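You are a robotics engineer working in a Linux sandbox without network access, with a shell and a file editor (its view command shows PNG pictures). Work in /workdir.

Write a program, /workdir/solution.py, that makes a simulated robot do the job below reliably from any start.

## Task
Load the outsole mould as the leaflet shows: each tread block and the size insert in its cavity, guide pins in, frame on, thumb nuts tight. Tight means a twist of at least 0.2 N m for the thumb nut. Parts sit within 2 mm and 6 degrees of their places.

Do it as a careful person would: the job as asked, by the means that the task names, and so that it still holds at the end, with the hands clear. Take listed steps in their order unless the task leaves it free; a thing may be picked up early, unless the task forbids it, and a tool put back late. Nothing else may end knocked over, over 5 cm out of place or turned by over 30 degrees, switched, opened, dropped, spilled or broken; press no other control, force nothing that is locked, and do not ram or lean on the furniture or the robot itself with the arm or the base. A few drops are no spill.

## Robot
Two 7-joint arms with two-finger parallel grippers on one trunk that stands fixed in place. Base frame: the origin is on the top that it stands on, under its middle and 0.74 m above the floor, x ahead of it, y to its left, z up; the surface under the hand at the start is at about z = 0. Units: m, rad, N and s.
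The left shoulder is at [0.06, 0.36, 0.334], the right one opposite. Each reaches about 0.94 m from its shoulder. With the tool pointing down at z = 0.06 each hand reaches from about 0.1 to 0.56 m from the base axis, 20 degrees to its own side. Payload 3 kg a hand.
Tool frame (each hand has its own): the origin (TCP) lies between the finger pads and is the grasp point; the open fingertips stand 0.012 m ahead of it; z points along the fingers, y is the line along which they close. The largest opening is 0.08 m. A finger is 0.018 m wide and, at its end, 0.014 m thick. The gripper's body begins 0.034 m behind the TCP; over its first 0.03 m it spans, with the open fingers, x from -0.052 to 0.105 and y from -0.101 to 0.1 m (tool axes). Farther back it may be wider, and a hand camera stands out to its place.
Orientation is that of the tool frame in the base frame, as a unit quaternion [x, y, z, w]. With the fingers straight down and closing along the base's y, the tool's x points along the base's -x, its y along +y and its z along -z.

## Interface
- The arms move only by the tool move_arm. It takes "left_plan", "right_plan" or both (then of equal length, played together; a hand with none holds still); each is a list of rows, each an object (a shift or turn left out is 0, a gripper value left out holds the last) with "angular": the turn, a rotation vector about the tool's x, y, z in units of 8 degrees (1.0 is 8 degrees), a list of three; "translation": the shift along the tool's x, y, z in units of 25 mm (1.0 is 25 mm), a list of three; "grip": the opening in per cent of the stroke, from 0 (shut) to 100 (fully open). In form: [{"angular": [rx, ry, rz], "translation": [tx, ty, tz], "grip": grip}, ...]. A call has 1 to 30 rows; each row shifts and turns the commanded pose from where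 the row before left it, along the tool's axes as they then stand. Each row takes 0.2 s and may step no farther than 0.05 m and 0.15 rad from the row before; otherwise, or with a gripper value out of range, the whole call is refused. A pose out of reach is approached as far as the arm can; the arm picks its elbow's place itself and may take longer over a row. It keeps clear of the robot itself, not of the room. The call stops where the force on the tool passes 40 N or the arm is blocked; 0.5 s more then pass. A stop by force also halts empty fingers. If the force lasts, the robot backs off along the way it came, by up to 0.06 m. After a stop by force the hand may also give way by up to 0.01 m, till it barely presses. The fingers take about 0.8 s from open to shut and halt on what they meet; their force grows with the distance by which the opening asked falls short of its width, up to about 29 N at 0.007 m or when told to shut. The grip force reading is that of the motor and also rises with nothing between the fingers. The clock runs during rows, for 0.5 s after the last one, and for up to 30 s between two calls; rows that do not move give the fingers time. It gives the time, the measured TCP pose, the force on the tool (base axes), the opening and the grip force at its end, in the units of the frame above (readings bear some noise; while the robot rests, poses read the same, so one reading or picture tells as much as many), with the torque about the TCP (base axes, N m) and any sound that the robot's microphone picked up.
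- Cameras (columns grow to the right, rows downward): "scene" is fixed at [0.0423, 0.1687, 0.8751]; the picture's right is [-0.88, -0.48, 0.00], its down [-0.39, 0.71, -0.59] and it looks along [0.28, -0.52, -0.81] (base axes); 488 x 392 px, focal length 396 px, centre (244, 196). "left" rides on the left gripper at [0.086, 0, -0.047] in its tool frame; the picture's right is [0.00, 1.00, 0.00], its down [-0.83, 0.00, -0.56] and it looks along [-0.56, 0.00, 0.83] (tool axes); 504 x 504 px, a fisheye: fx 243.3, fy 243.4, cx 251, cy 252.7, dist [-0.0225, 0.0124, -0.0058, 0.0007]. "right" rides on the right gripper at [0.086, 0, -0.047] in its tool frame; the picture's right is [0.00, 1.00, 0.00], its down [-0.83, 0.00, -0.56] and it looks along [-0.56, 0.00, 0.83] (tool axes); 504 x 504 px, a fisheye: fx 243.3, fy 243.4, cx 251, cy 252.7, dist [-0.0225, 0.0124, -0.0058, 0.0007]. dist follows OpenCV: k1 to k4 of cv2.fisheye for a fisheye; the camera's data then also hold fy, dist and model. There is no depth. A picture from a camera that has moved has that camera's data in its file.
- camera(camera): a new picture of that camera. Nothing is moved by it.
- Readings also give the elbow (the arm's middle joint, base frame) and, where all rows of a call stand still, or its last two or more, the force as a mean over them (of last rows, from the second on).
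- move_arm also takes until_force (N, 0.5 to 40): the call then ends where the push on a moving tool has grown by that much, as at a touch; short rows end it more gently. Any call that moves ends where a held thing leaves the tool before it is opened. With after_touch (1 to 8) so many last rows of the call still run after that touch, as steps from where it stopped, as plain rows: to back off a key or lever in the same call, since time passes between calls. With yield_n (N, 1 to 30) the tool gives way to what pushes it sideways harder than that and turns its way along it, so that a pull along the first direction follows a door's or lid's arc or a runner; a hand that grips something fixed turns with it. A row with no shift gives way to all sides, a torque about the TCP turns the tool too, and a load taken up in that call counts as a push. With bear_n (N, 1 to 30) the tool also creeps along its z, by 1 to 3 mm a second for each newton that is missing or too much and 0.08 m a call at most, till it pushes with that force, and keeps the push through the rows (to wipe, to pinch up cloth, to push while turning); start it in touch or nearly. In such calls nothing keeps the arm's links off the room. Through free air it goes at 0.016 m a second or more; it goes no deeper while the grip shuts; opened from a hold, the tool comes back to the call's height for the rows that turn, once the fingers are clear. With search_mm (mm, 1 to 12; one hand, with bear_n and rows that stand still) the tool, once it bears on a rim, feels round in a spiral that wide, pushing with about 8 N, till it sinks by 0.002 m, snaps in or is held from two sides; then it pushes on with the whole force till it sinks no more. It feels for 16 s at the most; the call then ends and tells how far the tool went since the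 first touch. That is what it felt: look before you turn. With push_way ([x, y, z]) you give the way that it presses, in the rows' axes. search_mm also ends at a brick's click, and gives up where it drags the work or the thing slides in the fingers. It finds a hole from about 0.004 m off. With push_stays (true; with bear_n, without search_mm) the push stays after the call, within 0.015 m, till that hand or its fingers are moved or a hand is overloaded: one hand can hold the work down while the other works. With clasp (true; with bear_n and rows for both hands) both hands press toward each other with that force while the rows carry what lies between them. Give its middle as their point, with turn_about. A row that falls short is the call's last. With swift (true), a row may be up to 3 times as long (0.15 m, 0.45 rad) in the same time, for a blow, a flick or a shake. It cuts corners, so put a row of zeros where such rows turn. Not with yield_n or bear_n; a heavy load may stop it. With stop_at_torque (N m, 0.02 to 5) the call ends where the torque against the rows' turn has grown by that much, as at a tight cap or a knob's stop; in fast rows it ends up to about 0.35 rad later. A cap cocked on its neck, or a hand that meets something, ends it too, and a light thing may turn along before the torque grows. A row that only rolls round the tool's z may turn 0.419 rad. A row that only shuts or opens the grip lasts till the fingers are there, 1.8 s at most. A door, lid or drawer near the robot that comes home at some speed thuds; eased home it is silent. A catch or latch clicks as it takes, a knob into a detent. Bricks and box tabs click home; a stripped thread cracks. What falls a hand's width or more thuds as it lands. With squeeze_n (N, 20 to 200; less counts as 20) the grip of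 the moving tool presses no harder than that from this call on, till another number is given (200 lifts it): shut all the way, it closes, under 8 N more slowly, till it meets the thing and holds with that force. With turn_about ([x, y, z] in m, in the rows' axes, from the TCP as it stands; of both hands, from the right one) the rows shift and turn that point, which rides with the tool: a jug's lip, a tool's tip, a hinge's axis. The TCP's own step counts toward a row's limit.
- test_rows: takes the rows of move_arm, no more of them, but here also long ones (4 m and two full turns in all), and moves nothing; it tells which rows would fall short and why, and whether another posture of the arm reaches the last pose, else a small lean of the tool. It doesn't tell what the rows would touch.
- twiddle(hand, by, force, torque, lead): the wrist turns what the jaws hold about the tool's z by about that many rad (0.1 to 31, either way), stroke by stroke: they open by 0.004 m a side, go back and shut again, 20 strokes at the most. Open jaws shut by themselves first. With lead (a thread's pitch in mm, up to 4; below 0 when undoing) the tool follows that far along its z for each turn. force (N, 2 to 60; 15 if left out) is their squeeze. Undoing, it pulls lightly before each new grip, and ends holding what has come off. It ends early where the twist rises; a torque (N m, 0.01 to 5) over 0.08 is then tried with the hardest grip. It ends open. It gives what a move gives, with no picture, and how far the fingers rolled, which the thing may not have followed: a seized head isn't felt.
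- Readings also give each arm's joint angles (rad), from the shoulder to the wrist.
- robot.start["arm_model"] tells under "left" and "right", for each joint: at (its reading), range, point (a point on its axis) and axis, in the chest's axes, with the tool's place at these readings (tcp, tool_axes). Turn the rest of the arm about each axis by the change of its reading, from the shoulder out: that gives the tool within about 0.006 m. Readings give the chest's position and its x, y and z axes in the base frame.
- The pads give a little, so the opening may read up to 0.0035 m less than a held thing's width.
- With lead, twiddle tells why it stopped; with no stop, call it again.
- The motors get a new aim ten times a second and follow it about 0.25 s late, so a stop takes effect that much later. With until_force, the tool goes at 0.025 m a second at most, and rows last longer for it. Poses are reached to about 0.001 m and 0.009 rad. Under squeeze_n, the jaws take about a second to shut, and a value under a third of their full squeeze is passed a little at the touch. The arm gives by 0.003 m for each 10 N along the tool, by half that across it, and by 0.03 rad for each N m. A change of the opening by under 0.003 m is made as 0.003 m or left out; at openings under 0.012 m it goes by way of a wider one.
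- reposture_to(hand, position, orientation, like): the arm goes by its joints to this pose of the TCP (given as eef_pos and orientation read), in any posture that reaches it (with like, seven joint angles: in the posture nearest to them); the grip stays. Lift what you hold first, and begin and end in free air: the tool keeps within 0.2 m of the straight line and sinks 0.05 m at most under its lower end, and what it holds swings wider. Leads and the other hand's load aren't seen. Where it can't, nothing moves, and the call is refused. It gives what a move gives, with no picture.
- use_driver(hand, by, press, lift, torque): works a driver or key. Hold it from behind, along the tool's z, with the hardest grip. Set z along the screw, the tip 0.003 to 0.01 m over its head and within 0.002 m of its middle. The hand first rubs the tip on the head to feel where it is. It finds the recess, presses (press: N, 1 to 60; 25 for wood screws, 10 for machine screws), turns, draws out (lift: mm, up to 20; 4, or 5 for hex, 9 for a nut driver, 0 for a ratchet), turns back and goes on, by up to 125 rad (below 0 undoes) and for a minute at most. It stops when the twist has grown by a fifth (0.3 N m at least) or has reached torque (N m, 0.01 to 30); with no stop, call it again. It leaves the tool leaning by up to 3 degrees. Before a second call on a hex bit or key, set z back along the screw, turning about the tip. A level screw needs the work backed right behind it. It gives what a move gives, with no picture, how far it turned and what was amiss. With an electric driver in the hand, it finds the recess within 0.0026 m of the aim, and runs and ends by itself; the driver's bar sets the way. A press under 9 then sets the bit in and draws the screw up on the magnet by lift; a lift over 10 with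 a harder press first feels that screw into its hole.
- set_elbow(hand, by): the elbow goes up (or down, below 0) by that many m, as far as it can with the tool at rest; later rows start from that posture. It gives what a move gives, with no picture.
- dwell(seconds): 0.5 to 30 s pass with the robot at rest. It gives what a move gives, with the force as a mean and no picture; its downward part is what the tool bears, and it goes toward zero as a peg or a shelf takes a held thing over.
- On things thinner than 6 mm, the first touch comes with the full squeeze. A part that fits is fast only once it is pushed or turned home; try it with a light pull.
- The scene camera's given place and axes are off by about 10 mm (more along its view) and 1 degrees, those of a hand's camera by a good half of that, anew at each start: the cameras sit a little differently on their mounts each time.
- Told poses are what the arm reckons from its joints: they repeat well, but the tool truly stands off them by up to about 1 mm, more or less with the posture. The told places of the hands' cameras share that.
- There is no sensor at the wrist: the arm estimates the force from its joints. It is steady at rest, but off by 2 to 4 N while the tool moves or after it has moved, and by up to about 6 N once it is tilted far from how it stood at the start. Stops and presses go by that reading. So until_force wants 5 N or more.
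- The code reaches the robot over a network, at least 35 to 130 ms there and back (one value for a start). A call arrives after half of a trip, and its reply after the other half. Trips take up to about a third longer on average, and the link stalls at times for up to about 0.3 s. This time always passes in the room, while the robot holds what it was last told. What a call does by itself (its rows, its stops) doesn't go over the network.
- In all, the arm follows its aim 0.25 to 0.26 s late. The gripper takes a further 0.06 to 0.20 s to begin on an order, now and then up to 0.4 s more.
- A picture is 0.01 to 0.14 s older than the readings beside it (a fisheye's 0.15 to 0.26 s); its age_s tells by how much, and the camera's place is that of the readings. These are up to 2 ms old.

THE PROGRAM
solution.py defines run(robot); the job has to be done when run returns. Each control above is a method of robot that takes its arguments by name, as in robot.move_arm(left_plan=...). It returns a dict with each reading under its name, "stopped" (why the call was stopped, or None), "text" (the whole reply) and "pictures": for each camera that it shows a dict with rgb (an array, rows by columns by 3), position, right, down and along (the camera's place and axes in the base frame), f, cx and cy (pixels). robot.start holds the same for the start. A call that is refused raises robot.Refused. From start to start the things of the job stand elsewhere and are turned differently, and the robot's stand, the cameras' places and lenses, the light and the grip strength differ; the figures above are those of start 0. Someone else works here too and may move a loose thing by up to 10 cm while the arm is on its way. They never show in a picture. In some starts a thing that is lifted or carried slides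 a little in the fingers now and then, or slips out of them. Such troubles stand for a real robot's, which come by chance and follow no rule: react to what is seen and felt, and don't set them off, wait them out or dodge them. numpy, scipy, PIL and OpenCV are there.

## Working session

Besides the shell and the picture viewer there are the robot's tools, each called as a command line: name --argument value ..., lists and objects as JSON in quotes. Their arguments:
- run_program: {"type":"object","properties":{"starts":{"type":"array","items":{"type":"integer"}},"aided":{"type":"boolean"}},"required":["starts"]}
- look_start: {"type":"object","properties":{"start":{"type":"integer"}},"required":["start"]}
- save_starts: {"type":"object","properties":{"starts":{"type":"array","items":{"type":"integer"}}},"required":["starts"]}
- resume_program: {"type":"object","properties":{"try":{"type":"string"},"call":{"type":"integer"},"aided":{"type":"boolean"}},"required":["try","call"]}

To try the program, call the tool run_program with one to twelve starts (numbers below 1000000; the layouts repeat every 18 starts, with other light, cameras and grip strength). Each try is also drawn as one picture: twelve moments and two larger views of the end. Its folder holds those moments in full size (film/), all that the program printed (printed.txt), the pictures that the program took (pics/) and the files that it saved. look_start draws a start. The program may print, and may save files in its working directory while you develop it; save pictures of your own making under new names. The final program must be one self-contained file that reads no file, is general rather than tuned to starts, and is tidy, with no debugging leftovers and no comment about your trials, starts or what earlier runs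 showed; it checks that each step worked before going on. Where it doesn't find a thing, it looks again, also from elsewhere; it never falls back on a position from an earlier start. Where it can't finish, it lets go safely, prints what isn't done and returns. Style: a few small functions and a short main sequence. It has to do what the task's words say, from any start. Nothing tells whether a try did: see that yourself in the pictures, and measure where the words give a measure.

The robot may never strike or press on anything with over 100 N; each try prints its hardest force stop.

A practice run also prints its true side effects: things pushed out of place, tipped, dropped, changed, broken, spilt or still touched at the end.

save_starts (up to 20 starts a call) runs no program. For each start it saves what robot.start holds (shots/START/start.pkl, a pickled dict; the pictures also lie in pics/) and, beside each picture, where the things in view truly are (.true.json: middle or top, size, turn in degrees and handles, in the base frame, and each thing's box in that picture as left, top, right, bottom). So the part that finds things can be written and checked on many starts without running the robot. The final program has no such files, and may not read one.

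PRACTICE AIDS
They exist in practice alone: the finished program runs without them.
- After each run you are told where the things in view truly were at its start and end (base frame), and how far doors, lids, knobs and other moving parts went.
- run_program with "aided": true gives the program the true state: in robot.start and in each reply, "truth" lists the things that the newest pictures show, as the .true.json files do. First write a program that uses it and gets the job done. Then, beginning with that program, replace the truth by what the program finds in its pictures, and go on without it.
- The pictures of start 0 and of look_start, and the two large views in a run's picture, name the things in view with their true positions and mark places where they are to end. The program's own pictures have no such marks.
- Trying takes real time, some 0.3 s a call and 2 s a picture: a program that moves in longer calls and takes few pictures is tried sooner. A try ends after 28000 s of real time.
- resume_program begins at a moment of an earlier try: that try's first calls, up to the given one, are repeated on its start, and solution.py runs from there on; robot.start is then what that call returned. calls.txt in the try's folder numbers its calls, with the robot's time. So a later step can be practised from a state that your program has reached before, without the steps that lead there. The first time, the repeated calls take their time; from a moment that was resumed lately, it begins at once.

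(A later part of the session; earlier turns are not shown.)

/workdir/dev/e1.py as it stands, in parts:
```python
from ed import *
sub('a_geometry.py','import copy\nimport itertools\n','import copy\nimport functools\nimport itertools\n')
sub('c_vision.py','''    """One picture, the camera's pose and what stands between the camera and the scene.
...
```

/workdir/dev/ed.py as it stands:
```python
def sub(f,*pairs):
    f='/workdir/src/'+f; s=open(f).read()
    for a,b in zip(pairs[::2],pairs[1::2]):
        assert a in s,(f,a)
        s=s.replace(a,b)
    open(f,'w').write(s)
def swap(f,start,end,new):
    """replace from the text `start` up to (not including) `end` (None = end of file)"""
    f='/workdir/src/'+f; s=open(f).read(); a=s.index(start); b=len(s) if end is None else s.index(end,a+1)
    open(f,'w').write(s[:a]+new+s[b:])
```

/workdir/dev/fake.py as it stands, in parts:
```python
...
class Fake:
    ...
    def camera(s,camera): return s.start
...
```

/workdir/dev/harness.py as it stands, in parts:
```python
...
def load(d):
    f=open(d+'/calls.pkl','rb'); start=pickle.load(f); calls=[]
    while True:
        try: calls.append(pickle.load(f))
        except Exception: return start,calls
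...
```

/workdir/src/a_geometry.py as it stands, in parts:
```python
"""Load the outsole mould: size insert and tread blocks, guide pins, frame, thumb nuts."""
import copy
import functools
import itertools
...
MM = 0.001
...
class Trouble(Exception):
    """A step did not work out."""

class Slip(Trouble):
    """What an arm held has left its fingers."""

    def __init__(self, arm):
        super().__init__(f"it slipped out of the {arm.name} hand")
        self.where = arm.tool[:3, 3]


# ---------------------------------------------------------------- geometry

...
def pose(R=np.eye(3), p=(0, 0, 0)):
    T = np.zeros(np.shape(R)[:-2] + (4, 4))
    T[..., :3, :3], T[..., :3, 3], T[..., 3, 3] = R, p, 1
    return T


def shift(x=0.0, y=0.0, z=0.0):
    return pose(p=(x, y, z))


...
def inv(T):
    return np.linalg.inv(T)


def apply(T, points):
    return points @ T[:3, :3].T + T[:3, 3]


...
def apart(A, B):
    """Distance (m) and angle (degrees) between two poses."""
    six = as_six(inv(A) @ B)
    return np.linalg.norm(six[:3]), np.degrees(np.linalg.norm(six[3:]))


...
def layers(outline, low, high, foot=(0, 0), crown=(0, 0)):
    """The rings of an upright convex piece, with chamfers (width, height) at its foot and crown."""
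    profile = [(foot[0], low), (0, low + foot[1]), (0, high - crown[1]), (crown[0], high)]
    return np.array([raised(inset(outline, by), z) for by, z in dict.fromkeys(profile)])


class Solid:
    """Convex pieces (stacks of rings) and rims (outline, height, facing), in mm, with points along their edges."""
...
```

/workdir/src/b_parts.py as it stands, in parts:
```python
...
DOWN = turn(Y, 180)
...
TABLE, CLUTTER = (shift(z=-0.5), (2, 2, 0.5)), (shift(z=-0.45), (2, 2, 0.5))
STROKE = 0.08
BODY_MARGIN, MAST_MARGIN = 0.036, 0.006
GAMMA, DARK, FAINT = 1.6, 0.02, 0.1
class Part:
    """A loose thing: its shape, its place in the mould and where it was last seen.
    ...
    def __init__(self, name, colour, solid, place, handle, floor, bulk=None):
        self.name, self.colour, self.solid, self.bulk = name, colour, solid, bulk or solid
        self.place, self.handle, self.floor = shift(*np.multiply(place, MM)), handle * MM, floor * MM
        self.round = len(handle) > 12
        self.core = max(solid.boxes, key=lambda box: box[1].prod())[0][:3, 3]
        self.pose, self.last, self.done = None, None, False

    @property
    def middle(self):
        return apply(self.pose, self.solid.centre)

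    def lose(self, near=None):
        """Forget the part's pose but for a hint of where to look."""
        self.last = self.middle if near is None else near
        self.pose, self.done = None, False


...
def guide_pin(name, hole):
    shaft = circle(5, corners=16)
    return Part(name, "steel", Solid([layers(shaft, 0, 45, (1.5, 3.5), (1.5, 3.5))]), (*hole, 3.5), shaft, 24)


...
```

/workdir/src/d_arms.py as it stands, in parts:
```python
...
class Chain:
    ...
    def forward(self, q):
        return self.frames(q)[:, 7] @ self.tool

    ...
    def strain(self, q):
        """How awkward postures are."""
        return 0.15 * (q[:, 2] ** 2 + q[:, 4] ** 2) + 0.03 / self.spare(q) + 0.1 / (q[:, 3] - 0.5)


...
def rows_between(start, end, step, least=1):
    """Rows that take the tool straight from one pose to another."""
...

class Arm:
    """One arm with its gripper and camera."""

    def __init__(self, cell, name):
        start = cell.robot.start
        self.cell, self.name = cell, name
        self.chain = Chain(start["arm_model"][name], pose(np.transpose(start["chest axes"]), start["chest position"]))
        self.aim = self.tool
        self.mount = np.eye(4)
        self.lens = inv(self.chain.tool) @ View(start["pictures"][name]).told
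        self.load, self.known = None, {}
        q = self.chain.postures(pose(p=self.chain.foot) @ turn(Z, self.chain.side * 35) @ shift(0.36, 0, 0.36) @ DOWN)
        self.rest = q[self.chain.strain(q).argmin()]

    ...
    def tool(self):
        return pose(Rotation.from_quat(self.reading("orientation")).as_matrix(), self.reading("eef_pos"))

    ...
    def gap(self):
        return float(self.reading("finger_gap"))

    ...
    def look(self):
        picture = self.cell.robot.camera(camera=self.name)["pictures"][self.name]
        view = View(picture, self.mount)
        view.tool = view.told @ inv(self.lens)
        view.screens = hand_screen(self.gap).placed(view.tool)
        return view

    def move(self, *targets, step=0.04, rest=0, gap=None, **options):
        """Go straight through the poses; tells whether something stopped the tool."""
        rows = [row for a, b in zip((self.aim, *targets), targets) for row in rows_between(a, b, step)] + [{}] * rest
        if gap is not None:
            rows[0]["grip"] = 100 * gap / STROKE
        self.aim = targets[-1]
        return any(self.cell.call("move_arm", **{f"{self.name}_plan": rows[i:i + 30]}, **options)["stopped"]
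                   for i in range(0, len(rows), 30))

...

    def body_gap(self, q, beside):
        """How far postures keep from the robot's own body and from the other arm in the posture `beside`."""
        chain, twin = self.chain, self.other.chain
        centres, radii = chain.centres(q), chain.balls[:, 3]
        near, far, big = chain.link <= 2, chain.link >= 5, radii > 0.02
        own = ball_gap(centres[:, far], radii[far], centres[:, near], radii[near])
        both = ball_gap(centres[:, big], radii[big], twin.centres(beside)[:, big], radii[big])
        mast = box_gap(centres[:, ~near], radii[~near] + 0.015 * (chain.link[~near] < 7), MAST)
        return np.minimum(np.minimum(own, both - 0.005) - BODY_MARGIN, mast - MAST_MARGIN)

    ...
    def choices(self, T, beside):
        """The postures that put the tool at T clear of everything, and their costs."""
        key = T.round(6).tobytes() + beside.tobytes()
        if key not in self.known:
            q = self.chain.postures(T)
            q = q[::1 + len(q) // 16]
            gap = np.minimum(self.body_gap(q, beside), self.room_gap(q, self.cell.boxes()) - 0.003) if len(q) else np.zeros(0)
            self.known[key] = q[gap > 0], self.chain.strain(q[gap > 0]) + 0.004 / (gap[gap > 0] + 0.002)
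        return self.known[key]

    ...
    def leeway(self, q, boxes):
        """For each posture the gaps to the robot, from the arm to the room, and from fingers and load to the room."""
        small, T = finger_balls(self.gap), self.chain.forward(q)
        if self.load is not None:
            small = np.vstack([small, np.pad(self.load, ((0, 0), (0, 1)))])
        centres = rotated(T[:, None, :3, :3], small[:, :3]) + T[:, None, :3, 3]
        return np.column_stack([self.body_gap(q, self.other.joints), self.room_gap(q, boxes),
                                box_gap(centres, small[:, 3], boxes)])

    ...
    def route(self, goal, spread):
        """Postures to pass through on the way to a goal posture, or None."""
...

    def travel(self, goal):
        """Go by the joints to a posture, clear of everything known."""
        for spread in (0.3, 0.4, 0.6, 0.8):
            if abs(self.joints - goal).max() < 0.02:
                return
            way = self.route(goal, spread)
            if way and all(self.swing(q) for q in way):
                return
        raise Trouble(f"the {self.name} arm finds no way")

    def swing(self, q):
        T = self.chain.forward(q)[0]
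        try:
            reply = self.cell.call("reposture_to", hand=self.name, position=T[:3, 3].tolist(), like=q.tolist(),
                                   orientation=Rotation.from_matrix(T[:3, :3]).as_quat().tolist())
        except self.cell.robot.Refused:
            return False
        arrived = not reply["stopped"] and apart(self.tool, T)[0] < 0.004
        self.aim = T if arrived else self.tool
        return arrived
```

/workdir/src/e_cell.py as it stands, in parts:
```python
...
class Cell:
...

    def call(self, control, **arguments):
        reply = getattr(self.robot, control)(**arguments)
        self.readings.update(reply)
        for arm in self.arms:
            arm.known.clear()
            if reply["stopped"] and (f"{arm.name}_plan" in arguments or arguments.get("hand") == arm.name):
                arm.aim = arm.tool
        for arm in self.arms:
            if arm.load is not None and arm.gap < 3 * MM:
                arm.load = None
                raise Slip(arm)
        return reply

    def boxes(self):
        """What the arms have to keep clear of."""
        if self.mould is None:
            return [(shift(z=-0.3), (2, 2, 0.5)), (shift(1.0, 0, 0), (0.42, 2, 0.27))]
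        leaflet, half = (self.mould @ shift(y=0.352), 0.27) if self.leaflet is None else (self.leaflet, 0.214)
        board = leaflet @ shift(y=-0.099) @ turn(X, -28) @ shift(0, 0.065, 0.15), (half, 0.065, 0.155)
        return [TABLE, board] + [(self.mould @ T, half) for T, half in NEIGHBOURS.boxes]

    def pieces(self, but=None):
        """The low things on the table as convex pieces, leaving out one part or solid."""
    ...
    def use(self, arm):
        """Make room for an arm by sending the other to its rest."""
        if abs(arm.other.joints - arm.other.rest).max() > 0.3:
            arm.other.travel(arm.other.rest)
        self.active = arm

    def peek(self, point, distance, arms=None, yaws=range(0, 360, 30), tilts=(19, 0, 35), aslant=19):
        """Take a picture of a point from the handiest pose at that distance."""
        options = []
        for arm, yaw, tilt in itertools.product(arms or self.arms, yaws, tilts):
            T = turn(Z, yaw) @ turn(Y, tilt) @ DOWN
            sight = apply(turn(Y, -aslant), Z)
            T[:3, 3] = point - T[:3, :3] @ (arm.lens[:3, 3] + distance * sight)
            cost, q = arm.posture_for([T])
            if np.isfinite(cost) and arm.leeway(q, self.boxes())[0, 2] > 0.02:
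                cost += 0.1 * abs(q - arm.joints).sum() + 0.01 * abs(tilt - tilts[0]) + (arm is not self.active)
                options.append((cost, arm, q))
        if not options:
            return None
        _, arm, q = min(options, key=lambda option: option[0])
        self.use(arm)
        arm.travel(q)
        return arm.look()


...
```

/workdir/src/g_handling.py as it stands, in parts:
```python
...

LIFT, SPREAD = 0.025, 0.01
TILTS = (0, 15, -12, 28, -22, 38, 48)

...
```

```bash
cd /workdir/dev; cat > t42.py <<'E'
import harness,glob,collections,re
c=collections.Counter()
for d in sorted(glob.glob('/workdir/runs/019*')):
    st,calls=harness.load(d)
    for i,(n,k,o) in enumerate(calls,1):
        if isinstance(o,str) or n=='camera': continue
        t=o['text']; body=[l for l in t.split('\n') if not re.match(r'^(clock|left_|right_|chest)',l)]
        key=(n,re.sub(r'[-\d.]+','#',' | '.join(body))[:420]); 
        if o['stopped'] and 'limit' in o['stopped']: print(d[-10:],i,n,o['stopped'][:75],o['left_eef_pos'],o['right_eef_pos'])
        c[key]+=1
for k,v in c.most_common(): print(v,k)
print(o.keys())
E
OMP_NUM_THREADS=1 python t42.py
```

```text
019_start0 111 move_arm stopped in row 6 (left hand): the force on the tool passed its limit at 40  [0.2266, -0.2423, 0.0399] [0.3557, -0.567, 0.3596]
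019_start0 552 move_arm stopped in row 5 (right hand): the force on the tool passed its limit at 40 [0.3544, 0.5662, 0.3601] [0.2905, -0.672, 0.0317]
19_start12 642 move_arm stopped in row 2 (left hand): the force on the tool passed its limit at 45  [0.2986, -0.296, 0.0473] [0.3555, -0.5667, 0.3599]
19_start12 643 reposture_to stopped (left hand): the force on the tool passed its limit at 45 N (the re [0.298, -0.2969, 0.0503] [0.3555, -0.5667, 0.3599]
19_start12 644 reposture_to stopped (left hand): the force on the tool passed its limit at 40 N (the re [0.2997, -0.2967, 0.0547] [0.3554, -0.5667, 0.3599]
19_start12 645 reposture_to stopped (left hand): the force on the tool passed its limit at 40 N (the re [0.3002, -0.2962, 0.0574] [0.3555, -0.5667, 0.3599]
19_start12 646 reposture_to stopped (left hand): the force on the tool passed its limit at 40 N (the re [0.301, -0.2954, 0.0613] [0.3555, -0.5667, 0.3599]
19_start12 661 move_arm stopped in row 2 (left hand): the force on the tool passed its limit at 40  [0.3045, -0.2935, 0.0482] [0.3554, -0.5667, 0.3599]
19_start12 662 reposture_to stopped (left hand): the force on the tool passed its limit at 40 N (the re [0.3106, -0.2911, 0.0483] [0.3556, -0.5667, 0.3599]
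19_start12 679 move_arm stopped in row 2 (left hand): the force on the tool passed its limit at 40  [0.3014, -0.295, 0.0555] [0.3554, -0.5668, 0.3597]
19_start12 680 reposture_to stopped (left hand): the force on the tool passed its limit at 40 N (the re [0.3008, -0.2949, 0.0579] [0.3554, -0.5668, 0.3597]
19_start12 681 reposture_to stopped (left hand): the force on the tool passed its limit at 40 N (the re [0.3007, -0.2947, 0.0647] [0.3554, -0.5669, 0.3597]
019_start5 432 move_arm stopped in row 2 (left hand): the force on the tool passed its limit at 41  [0.3007, -0.0453, 0.0553] [0.3548, -0.5664, 0.3601]
019_start5 433 reposture_to stopped (left hand): the force on the tool passed its limit at 40 N (the re [0.2965, -0.0505, 0.0607] [0.3547, -0.5665, 0.3601]
019_start5 458 move_arm stopped in row 2 (left hand): the force on the tool passed its limit at 40  [0.301, -0.0452, 0.054] [0.3551, -0.5663, 0.36]
019_start5 459 reposture_to stopped (left hand): the force on the tool passed its limit at 40 N (the re [0.301, -0.0454, 0.0567] [0.3551, -0.5662, 0.36]
019_start5 460 reposture_to stopped (left hand): the force on the tool passed its limit at 40 N (the re [0.3017, -0.0447, 0.0644] [0.3551, -0.5662, 0.36]
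019_start5 476 move_arm stopped in row 2 (left hand): the force on the tool passed its limit at 40  [0.3015, -0.0447, 0.0547] [0.3551, -0.5662, 0.36]
019_start5 493 move_arm stopped in row 2 (left hand): the force on the tool passed its limit at 40  [0.3011, -0.0455, 0.0536] [0.355, -0.5663, 0.36]
019_start5 494 reposture_to stopped (left hand): the force on the tool passed its limit at 44 N (the re [0.3017, -0.043, 0.0575] [0.3551, -0.5662, 0.36]
019_start5 572 move_arm stopped in row 3 (right hand): the force on the tool passed its limit at 65 [0.355, 0.5663, 0.3596] [0.189, -0.0055, 0.065]
019_start6 276 move_arm stopped in row 1 (right hand): the force on the tool passed its limit at 40 [0.3547, 0.5667, 0.3604] [0.223, -0.0609, 0.0363]
019_start8 160 move_arm stopped in row 1 (right hand): the force on the tool passed its limit at 40 [0.3544, 0.5662, 0.3603] [0.2609, 0.0203, 0.0364]
1210 ('reposture_to', '')
464 ('move_arm', "right joints allow a turn about the tool's z of: [#, #]")
420 ('move_arm', "left joints allow a turn about the tool's z of: [#, #]")
405 ('reposture_to', 'stops so far: #, the hardest at # N')
259 ('move_arm', "right joints allow a turn about the tool's z of: [#, #] | stops so far: #, the hardest at # N")
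236 ('move_arm', "left joints allow a turn about the tool's z of: [#, #] | stops so far: #, the hardest at # N")
38 ('move_arm', "left joints allow a turn about the tool's z of: [#, #] | right joints allow a turn about the tool's z of: [#, #] | stops so far: #, the hardest at # N")
38 ('move_arm', "left joints allow a turn about the tool's z of: [#, #] | right joints allow a turn about the tool's z of: [#, #]")
20 ('move_arm', "right joints allow a turn about the tool's z of: [#, #] | stopped in row # (right hand): the force on the tool changed by as much as was asked; the commanded pose now lies on the row's line, as far along as the tool got")
13 ('move_arm', "right joints allow a turn about the tool's z of: [#, #] | stops so far: #, the hardest at # N | stopped in row # (right hand): the force on the tool changed by as much as was asked; the commanded pose now lies on the row's line, as far along as the tool got")
11 ('move_arm', "left hand out of reach, approached as far as the arm can: row # (row #: the arm would meet the robot's body; short by # m and # rad) | left joints allow a turn about the tool's z of: [#, #]")
11 ('reposture_to', 'stops so far: #, the hardest at # N | stopped (left hand): the force on the tool passed its limit at # N (the readings are from after the stop); the commanded pose is now the measured one')
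8 ('move_arm', "left joints allow a turn about the tool's z of: [#, #] | stops so far: #, the hardest at # N | stopped in row # (left hand): the force on the tool passed its limit at # N (the readings are from after the stop); the commanded pose is now the measured one")
6 ('move_arm', "left joints allow a turn about the tool's z of: [#, #] | stopped in row # (left hand): the force on the tool changed by as much as was asked; the commanded pose now lies on the row's line, as far along as the tool got")
6 ('move_arm', "right joints allow a turn about the tool's z of: [#, #] | stops so far: #, the hardest at # N | stopped in row # (right hand): the torque grew by the amount asked; the commanded pose is now the measured one")
5 ('reposture_to', 'stops so far: #, the hardest at # N | stopped (left hand): the held thing left the tool; the commanded pose is now the measured one')
4 ('move_arm', "right joints allow a turn about the tool's z of: [#, #] | stops so far: #, the hardest at # N | stopped in row # (right hand): the force on the tool passed its limit at # N (the readings are from after the stop); the commanded pose is now the measured one")
2 ('move_arm', "left joints allow a turn about the tool's z of: [#, #] | stops so far: #, the hardest at # N | stopped in row # (left hand): the torque grew by the amount asked; the commanded pose is now the measured one")
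2 ('move_arm', "left joints allow a turn about the tool's z of: [#, #] | stopped in row # (left hand): the torque grew by the amount asked; the commanded pose is now the measured one")
2 ('move_arm', "right joints allow a turn about the tool's z of: [#, #] | stopped in row # (right hand): the torque grew by the amount asked; the commanded pose is now the measured one")
1 ('move_arm', "left joints allow a turn about the tool's z of: [#, #] | right joints allow a turn about the tool's z of: [#, #] | stops so far: #, the hardest at # N | stopped in row # (left hand): the force on the tool changed by as much as was asked; the commanded pose now lies on the row's line, as far along as the tool got")
1 ('reposture_to', 'stopped (left hand): the held thing left the tool; the commanded pose is now the measured one')
1 ('move_arm', "left joints allow a turn about the tool's z of: [#, #] | stopped in row # (left hand): the held thing left the tool; the commanded pose is now the measured one")
1 ('move_arm', "right joints allow a turn about the tool's z of: [#, #] | stopped in row # (right hand): the held thing left the tool; the commanded pose is now the measured one")
1 ('reposture_to', 'heard: thud | stopped (right hand): the held thing left the tool; the commanded pose is now the measured one')
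1 ('move_arm', "left joints allow a turn about the tool's z of: [#, #] | right joints allow a turn about the tool's z of: [#, #] | stopped in row # (left hand): the force on the tool changed by as much as was asked; the commanded pose now lies on the row's line, as far along as the tool got")
1 ('move_arm', "left joints allow a turn about the tool's z of: [#, #] | stops so far: #, the hardest at # N | stopped in row # (left hand): the force on the tool changed by as much as was asked; the commanded pose now lies on the row's line, as far along as the tool got")
dict_keys(['stopped', 'text', 'clock', 'left_eef_pos', 'left_orientation', 'left_force', 'left_ft_torque', 'left_finger_gap', 'left_grasp_force', 'left_joint angles', 'left_elbow', 'right_eef_pos', 'right_orientation', 'right_force', 'right_ft_torque', 'right_finger_gap', 'right_grasp_force', 'right_joint angles', 'right_elbow', 'chest position', 'chest axes', 'stops so far', 'truth', 'pictures'])
```

```bash
cd /workdir; cat > dev/e2.py <<'E'
from ed import *
swap('a_geometry.py','class Slip','# ------','')
sub('b_parts.py','''        return apply(self.pose, self.solid.centre)

    def lose(self, near=None):
        """Forget the part's pose but for a hint of where to look."""
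        self.last = self.middle if near is None else near
        self.pose, self.done = None, False
''','''        return self.last if self.pose is None else apply(self.pose, self.solid.centre)

    def lose(self, near=None):
        """Forget the part's pose but for a hint of where to look."""
        self.last = self.middle if near is None else near
        self.pose, self.done = None, False
''','''        self.pose, self.last, self.done = None, None, False
''','''        self.top = solid.corners[:, 2].max()
        self.turnovers = [np.eye(4)]
        self.pose, self.last, self.done = None, None, False
''','''    return Part(name, "steel", Solid([layers(shaft, 0, 45, (1.5, 3.5), (1.5, 3.5))]), (*hole, 3.5), shaft, 24)
''','''    pin = Part(name, "steel", Solid([layers(shaft, 0, 45, (1.5, 3.5), (1.5, 3.5))]), (*hole, 3.5), shaft, 24)
    pin.core = 35 * MM * Z
    pin.turnovers.append(shift(z=pin.top) @ DOWN)
    return pin
''')
sub('d_arms.py','''class Arm:
    """One arm with its gripper and camera."""
''','''class Load(NamedTuple):
    """What a hand holds: the part, the way it was meant to be held and its pose in the tool's frame."""
    part: Part
    hold: tuple
    pose: np.ndarray


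class Arm:
    """One arm with its gripper and camera.

    `aim` is the commanded pose, `hover` the pose from which it went down, `shunned` poses at which it failed."""
''','''        self.load, self.known = None, {}
''','''        self.load, self.hover, self.shunned, self.known = None, None, [], {}
''','''            self.known[key] = q[gap > 0], self.chain.strain(q[gap > 0]) + 0.004 / (gap[gap > 0] + 0.002)
''','''            failures = sum(np.all(np.less(apart(T, failed), (0.012, 12))) for failed in self.shunned)
            self.known[key] = q[gap > 0], self.chain.strain(q[gap > 0]) + 0.004 / (gap[gap > 0] + 0.002) + 2 * failures
''','''        if self.load is not None:
            small = np.vstack([small, np.pad(self.load, ((0, 0), (0, 1)))])
''','''        if self.load:
            small = np.vstack([small, np.pad(apply(self.load.pose, self.load.part.solid.corners[::3]), ((0, 0), (0, 1)))])
''')
swap('d_arms.py','    def move(self','    def body_gap','''    def move(self, *targets, step=0.04, rest=0, gap=None, **stops):
        """Go straight through the poses; tells whether one of the stops asked for ended the move."""
        rows = [row for a, b in zip((self.aim, *targets), targets) for row in rows_between(a, b, step)] + [{}] * rest
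        if gap is not None:
            rows[0]["grip"] = 100 * gap / STROKE
        self.aim = targets[-1]
        return any(self.cell.call("move_arm", **{f"{self.name}_plan": rows[i:i + 30]}, **stops) for i in range(0, len(rows), 30))

    def feel(self, T, beyond=0.0, step=0.002):
        """Go down gently to a pose, or that much beyond it; gives how far above the pose the tool halts."""
        if self.move(shift(z=-beyond) @ T, step=step, until_force=TOUCH):
            self.aim = shift(z=self.tool[2, 3] - T[2, 3]) @ T
        return self.tool[2, 3] - T[2, 3]

    def grip(self, gap):
        self.load = None
        self.cell.call("move_arm", **{f"{self.name}_plan": [{"grip": 100 * gap / STROKE}]})
        return self.gap

    def withdraw(self):
        """Leave the things on the table by the way that the tool came."""
        if self.hover is not None and np.linalg.norm(self.hover[:3, 3] - self.aim[:3, 3]) > 0.005:
            up = shift(z=min(LIFT, self.hover[2, 3] - self.aim[2, 3])) @ self.aim
            self.move(up, pose(self.aim[:3, :3], self.hover[:3, 3]))
        self.hover = None

''')
swap('d_arms.py','    def travel(self',None,'''    def travel(self, goal):
        """Go by the joints to a posture, clear of everything known."""
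        self.withdraw()
        for spread in (0.3, 0.4, 0.6, 0.8):
            way = [] if abs(self.joints - goal).max() < 0.02 else self.route(goal, spread)
            if way is not None and all(self.swing(q) for q in way):
                return
        self.shunned.append(self.chain.forward(goal)[0])
        raise Trouble(f"the {self.name} arm finds no way")

    def approach(self, goal):
        """Travel to a posture from which the tool is to go down."""
        self.travel(goal)
        self.hover = self.aim

    def swing(self, q):
        T = self.chain.forward(q)[0]
        try:
            self.cell.call("reposture_to", hand=self.name, position=T[:3, 3].tolist(), like=q.tolist(),
                           orientation=Rotation.from_matrix(T[:3, :3]).as_quat().tolist())
        except self.cell.robot.Refused:
            return False
        arrived = apart(self.tool, T)[0] < 0.004
        self.aim = T if arrived else self.tool
        return arrived
''')
sub('b_parts.py','''STROKE = 0.08
''','''STROKE, SPREAD, LIFT, TOUCH = 0.08, 0.01, 0.025, 11
''')
sub('g_handling.py','LIFT, SPREAD = 0.025, 0.01\n','')
swap('e_cell.py','    def call(self','    def boxes','''    def call(self, control, **arguments):
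        """Use a control; tells whether a stop that was asked for ended it. Any other stop is trouble."""
        reply = getattr(self.robot, control)(**arguments)
        self.readings.update(reply)
        stopped = reply["stopped"] or ""
        trouble = stopped if "asked" not in stopped else ""
        for arm in self.arms:
            arm.known.clear()
            if f"{arm.name} hand out of reach" in reply["text"]:
                arm.shunned.append(arm.aim)
                arm.aim, trouble = arm.tool, f"the {arm.name} arm falls short"
            if stopped and (f"{arm.name}_plan" in arguments or arguments.get("hand") == arm.name):
                arm.aim = arm.tool
            if arm.load and (arm.gap < 3 * MM or f"({arm.name} hand): the held thing left" in stopped):
                arm.load.part.lose(arm.tool[:3, 3])
                arm.load, trouble = None, f"it slipped out of the {arm.name} hand"
                print('   SLIP at', (apply(inv(self.mould), arm.tool[:3, 3]) * 1000).round(), 'call', REC.n)  #DBG
        if trouble:
            raise Trouble(trouble)
        return bool(stopped)

''')
sub('e_cell.py','''        if not options:
            return None
        _, arm, q = min(options, key=lambda option: option[0])
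        self.use(arm)
        arm.travel(q)
        return arm.look()
''','''        for _, arm, q in sorted(options, key=lambda option: option[0])[:3]:
            with contextlib.suppress(Trouble):
                self.use(arm)
                arm.travel(q)
                return arm.look()
        return None
''')
sub('a_geometry.py','import copy\n','import contextlib\nimport copy\n')
E
cd dev; python e2.py; head -20 ../src/a_geometry.py | tail -8; cat t38.py; cat t19.py
```

```text
from scipy.spatial.transform import Rotation

MM = 0.001
X, Y, Z = np.eye(3)


class Trouble(Exception):
    """A step did not work out."""
from lay import *
import sys,time
from t22 import desc
CASES=[(3,'far heel block',None),(4,'far heel block',None),(15,'far front block',None),(15,'near front block',None),(11,'size insert',(-.261,.399))]
for s,n,uv in CASES[int(sys.argv[1])::2]:
    cell=layout(s)
    for p in cell.fillings:
        if p.name==n: break
        p.pose=cell.mould@p.place
    if uv: p.pose=cell.mould@shift(*uv)@turn(Z,20)
    t0=time.time(); R=[]
    for yaw,tilt,lean,aside in itertools.product(range(0,360,10),(-28,-20,-10,0,15,30,40,48,54,58),(0,12,-12,24,-24),(0,7,-7)):
        h=hold_on(p,yaw,tilt,lean,aside); T=p.pose@h.tool; room=cell.clearance(T,h.width+SPREAD,p)
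        if room>-0.008:
            for arm in cell.arms:
                q=arm.chain.postures(T)[::3]
                if len(q):
                    b=arm.body_gap(q,arm.other.rest); r=arm.room_gap(q,cell.boxes())-.003; i=np.minimum(b,r).argmax()
                    R.append((min(room,b[i],r[i]),room,b[i],r[i],arm.name[0],yaw,tilt,lean,aside,h.cost,desc(T)))
    R.sort(key=lambda r:-r[0]); print(s,n,(p.middle[:2]*1000).round(),len(R),sum(r[0]>0 for r in R),round(time.time()-t0))
    for r in R[:4]+sorted([r for r in R if r[0]>0],key=lambda r:r[9])[:3]: print('   %.1f %.1f %.1f'%tuple(np.array(r[1:4])*1e3),*r[4:9],'%.1f'%r[9],r[10])
from lay import *
import sys,time
def hd(h): return round(slant(h.tool@DOWN))
for s in map(int,sys.argv[1:]):
    cell=layout(s); t0=time.time(); out=[]
    for n in cell.nuts:
        if n.pose is not None and n.middle[2]>.02: n.pose=None
    for p in cell.fillings+cell.pins:
        if p.pose is None: out.append('?'); continue
        W=finishes(cell,p)
        if not W: out.append('NOPLACE'); continue
        r=direct_plan(cell,p,p.pose,W,W[0][0]+2.5)
        if r: out.append('%s%.1f+%.1f%s'%(r[0].name[0],r[2].cost,r[3].cost,'t%d'%hd(r[1]) if hd(r[1]) else ''))
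        else:
            t1=time.time(); r=relay_plan(cell,p,W)
            out.append('[%s%.1f t%d %.0fs]'%(r[0].name[0],r[2].cost,hd(r[1]),time.time()-t1) if r else 'FAIL(%s %s %d)'%(p.name,(p.middle[:2]*1000).round(),len(pickups(cell,p))))
        p.pose=cell.mould@p.place
    print(s,truth.Y0[s],' '.join(out),round(time.time()-t0),flush=True)
```

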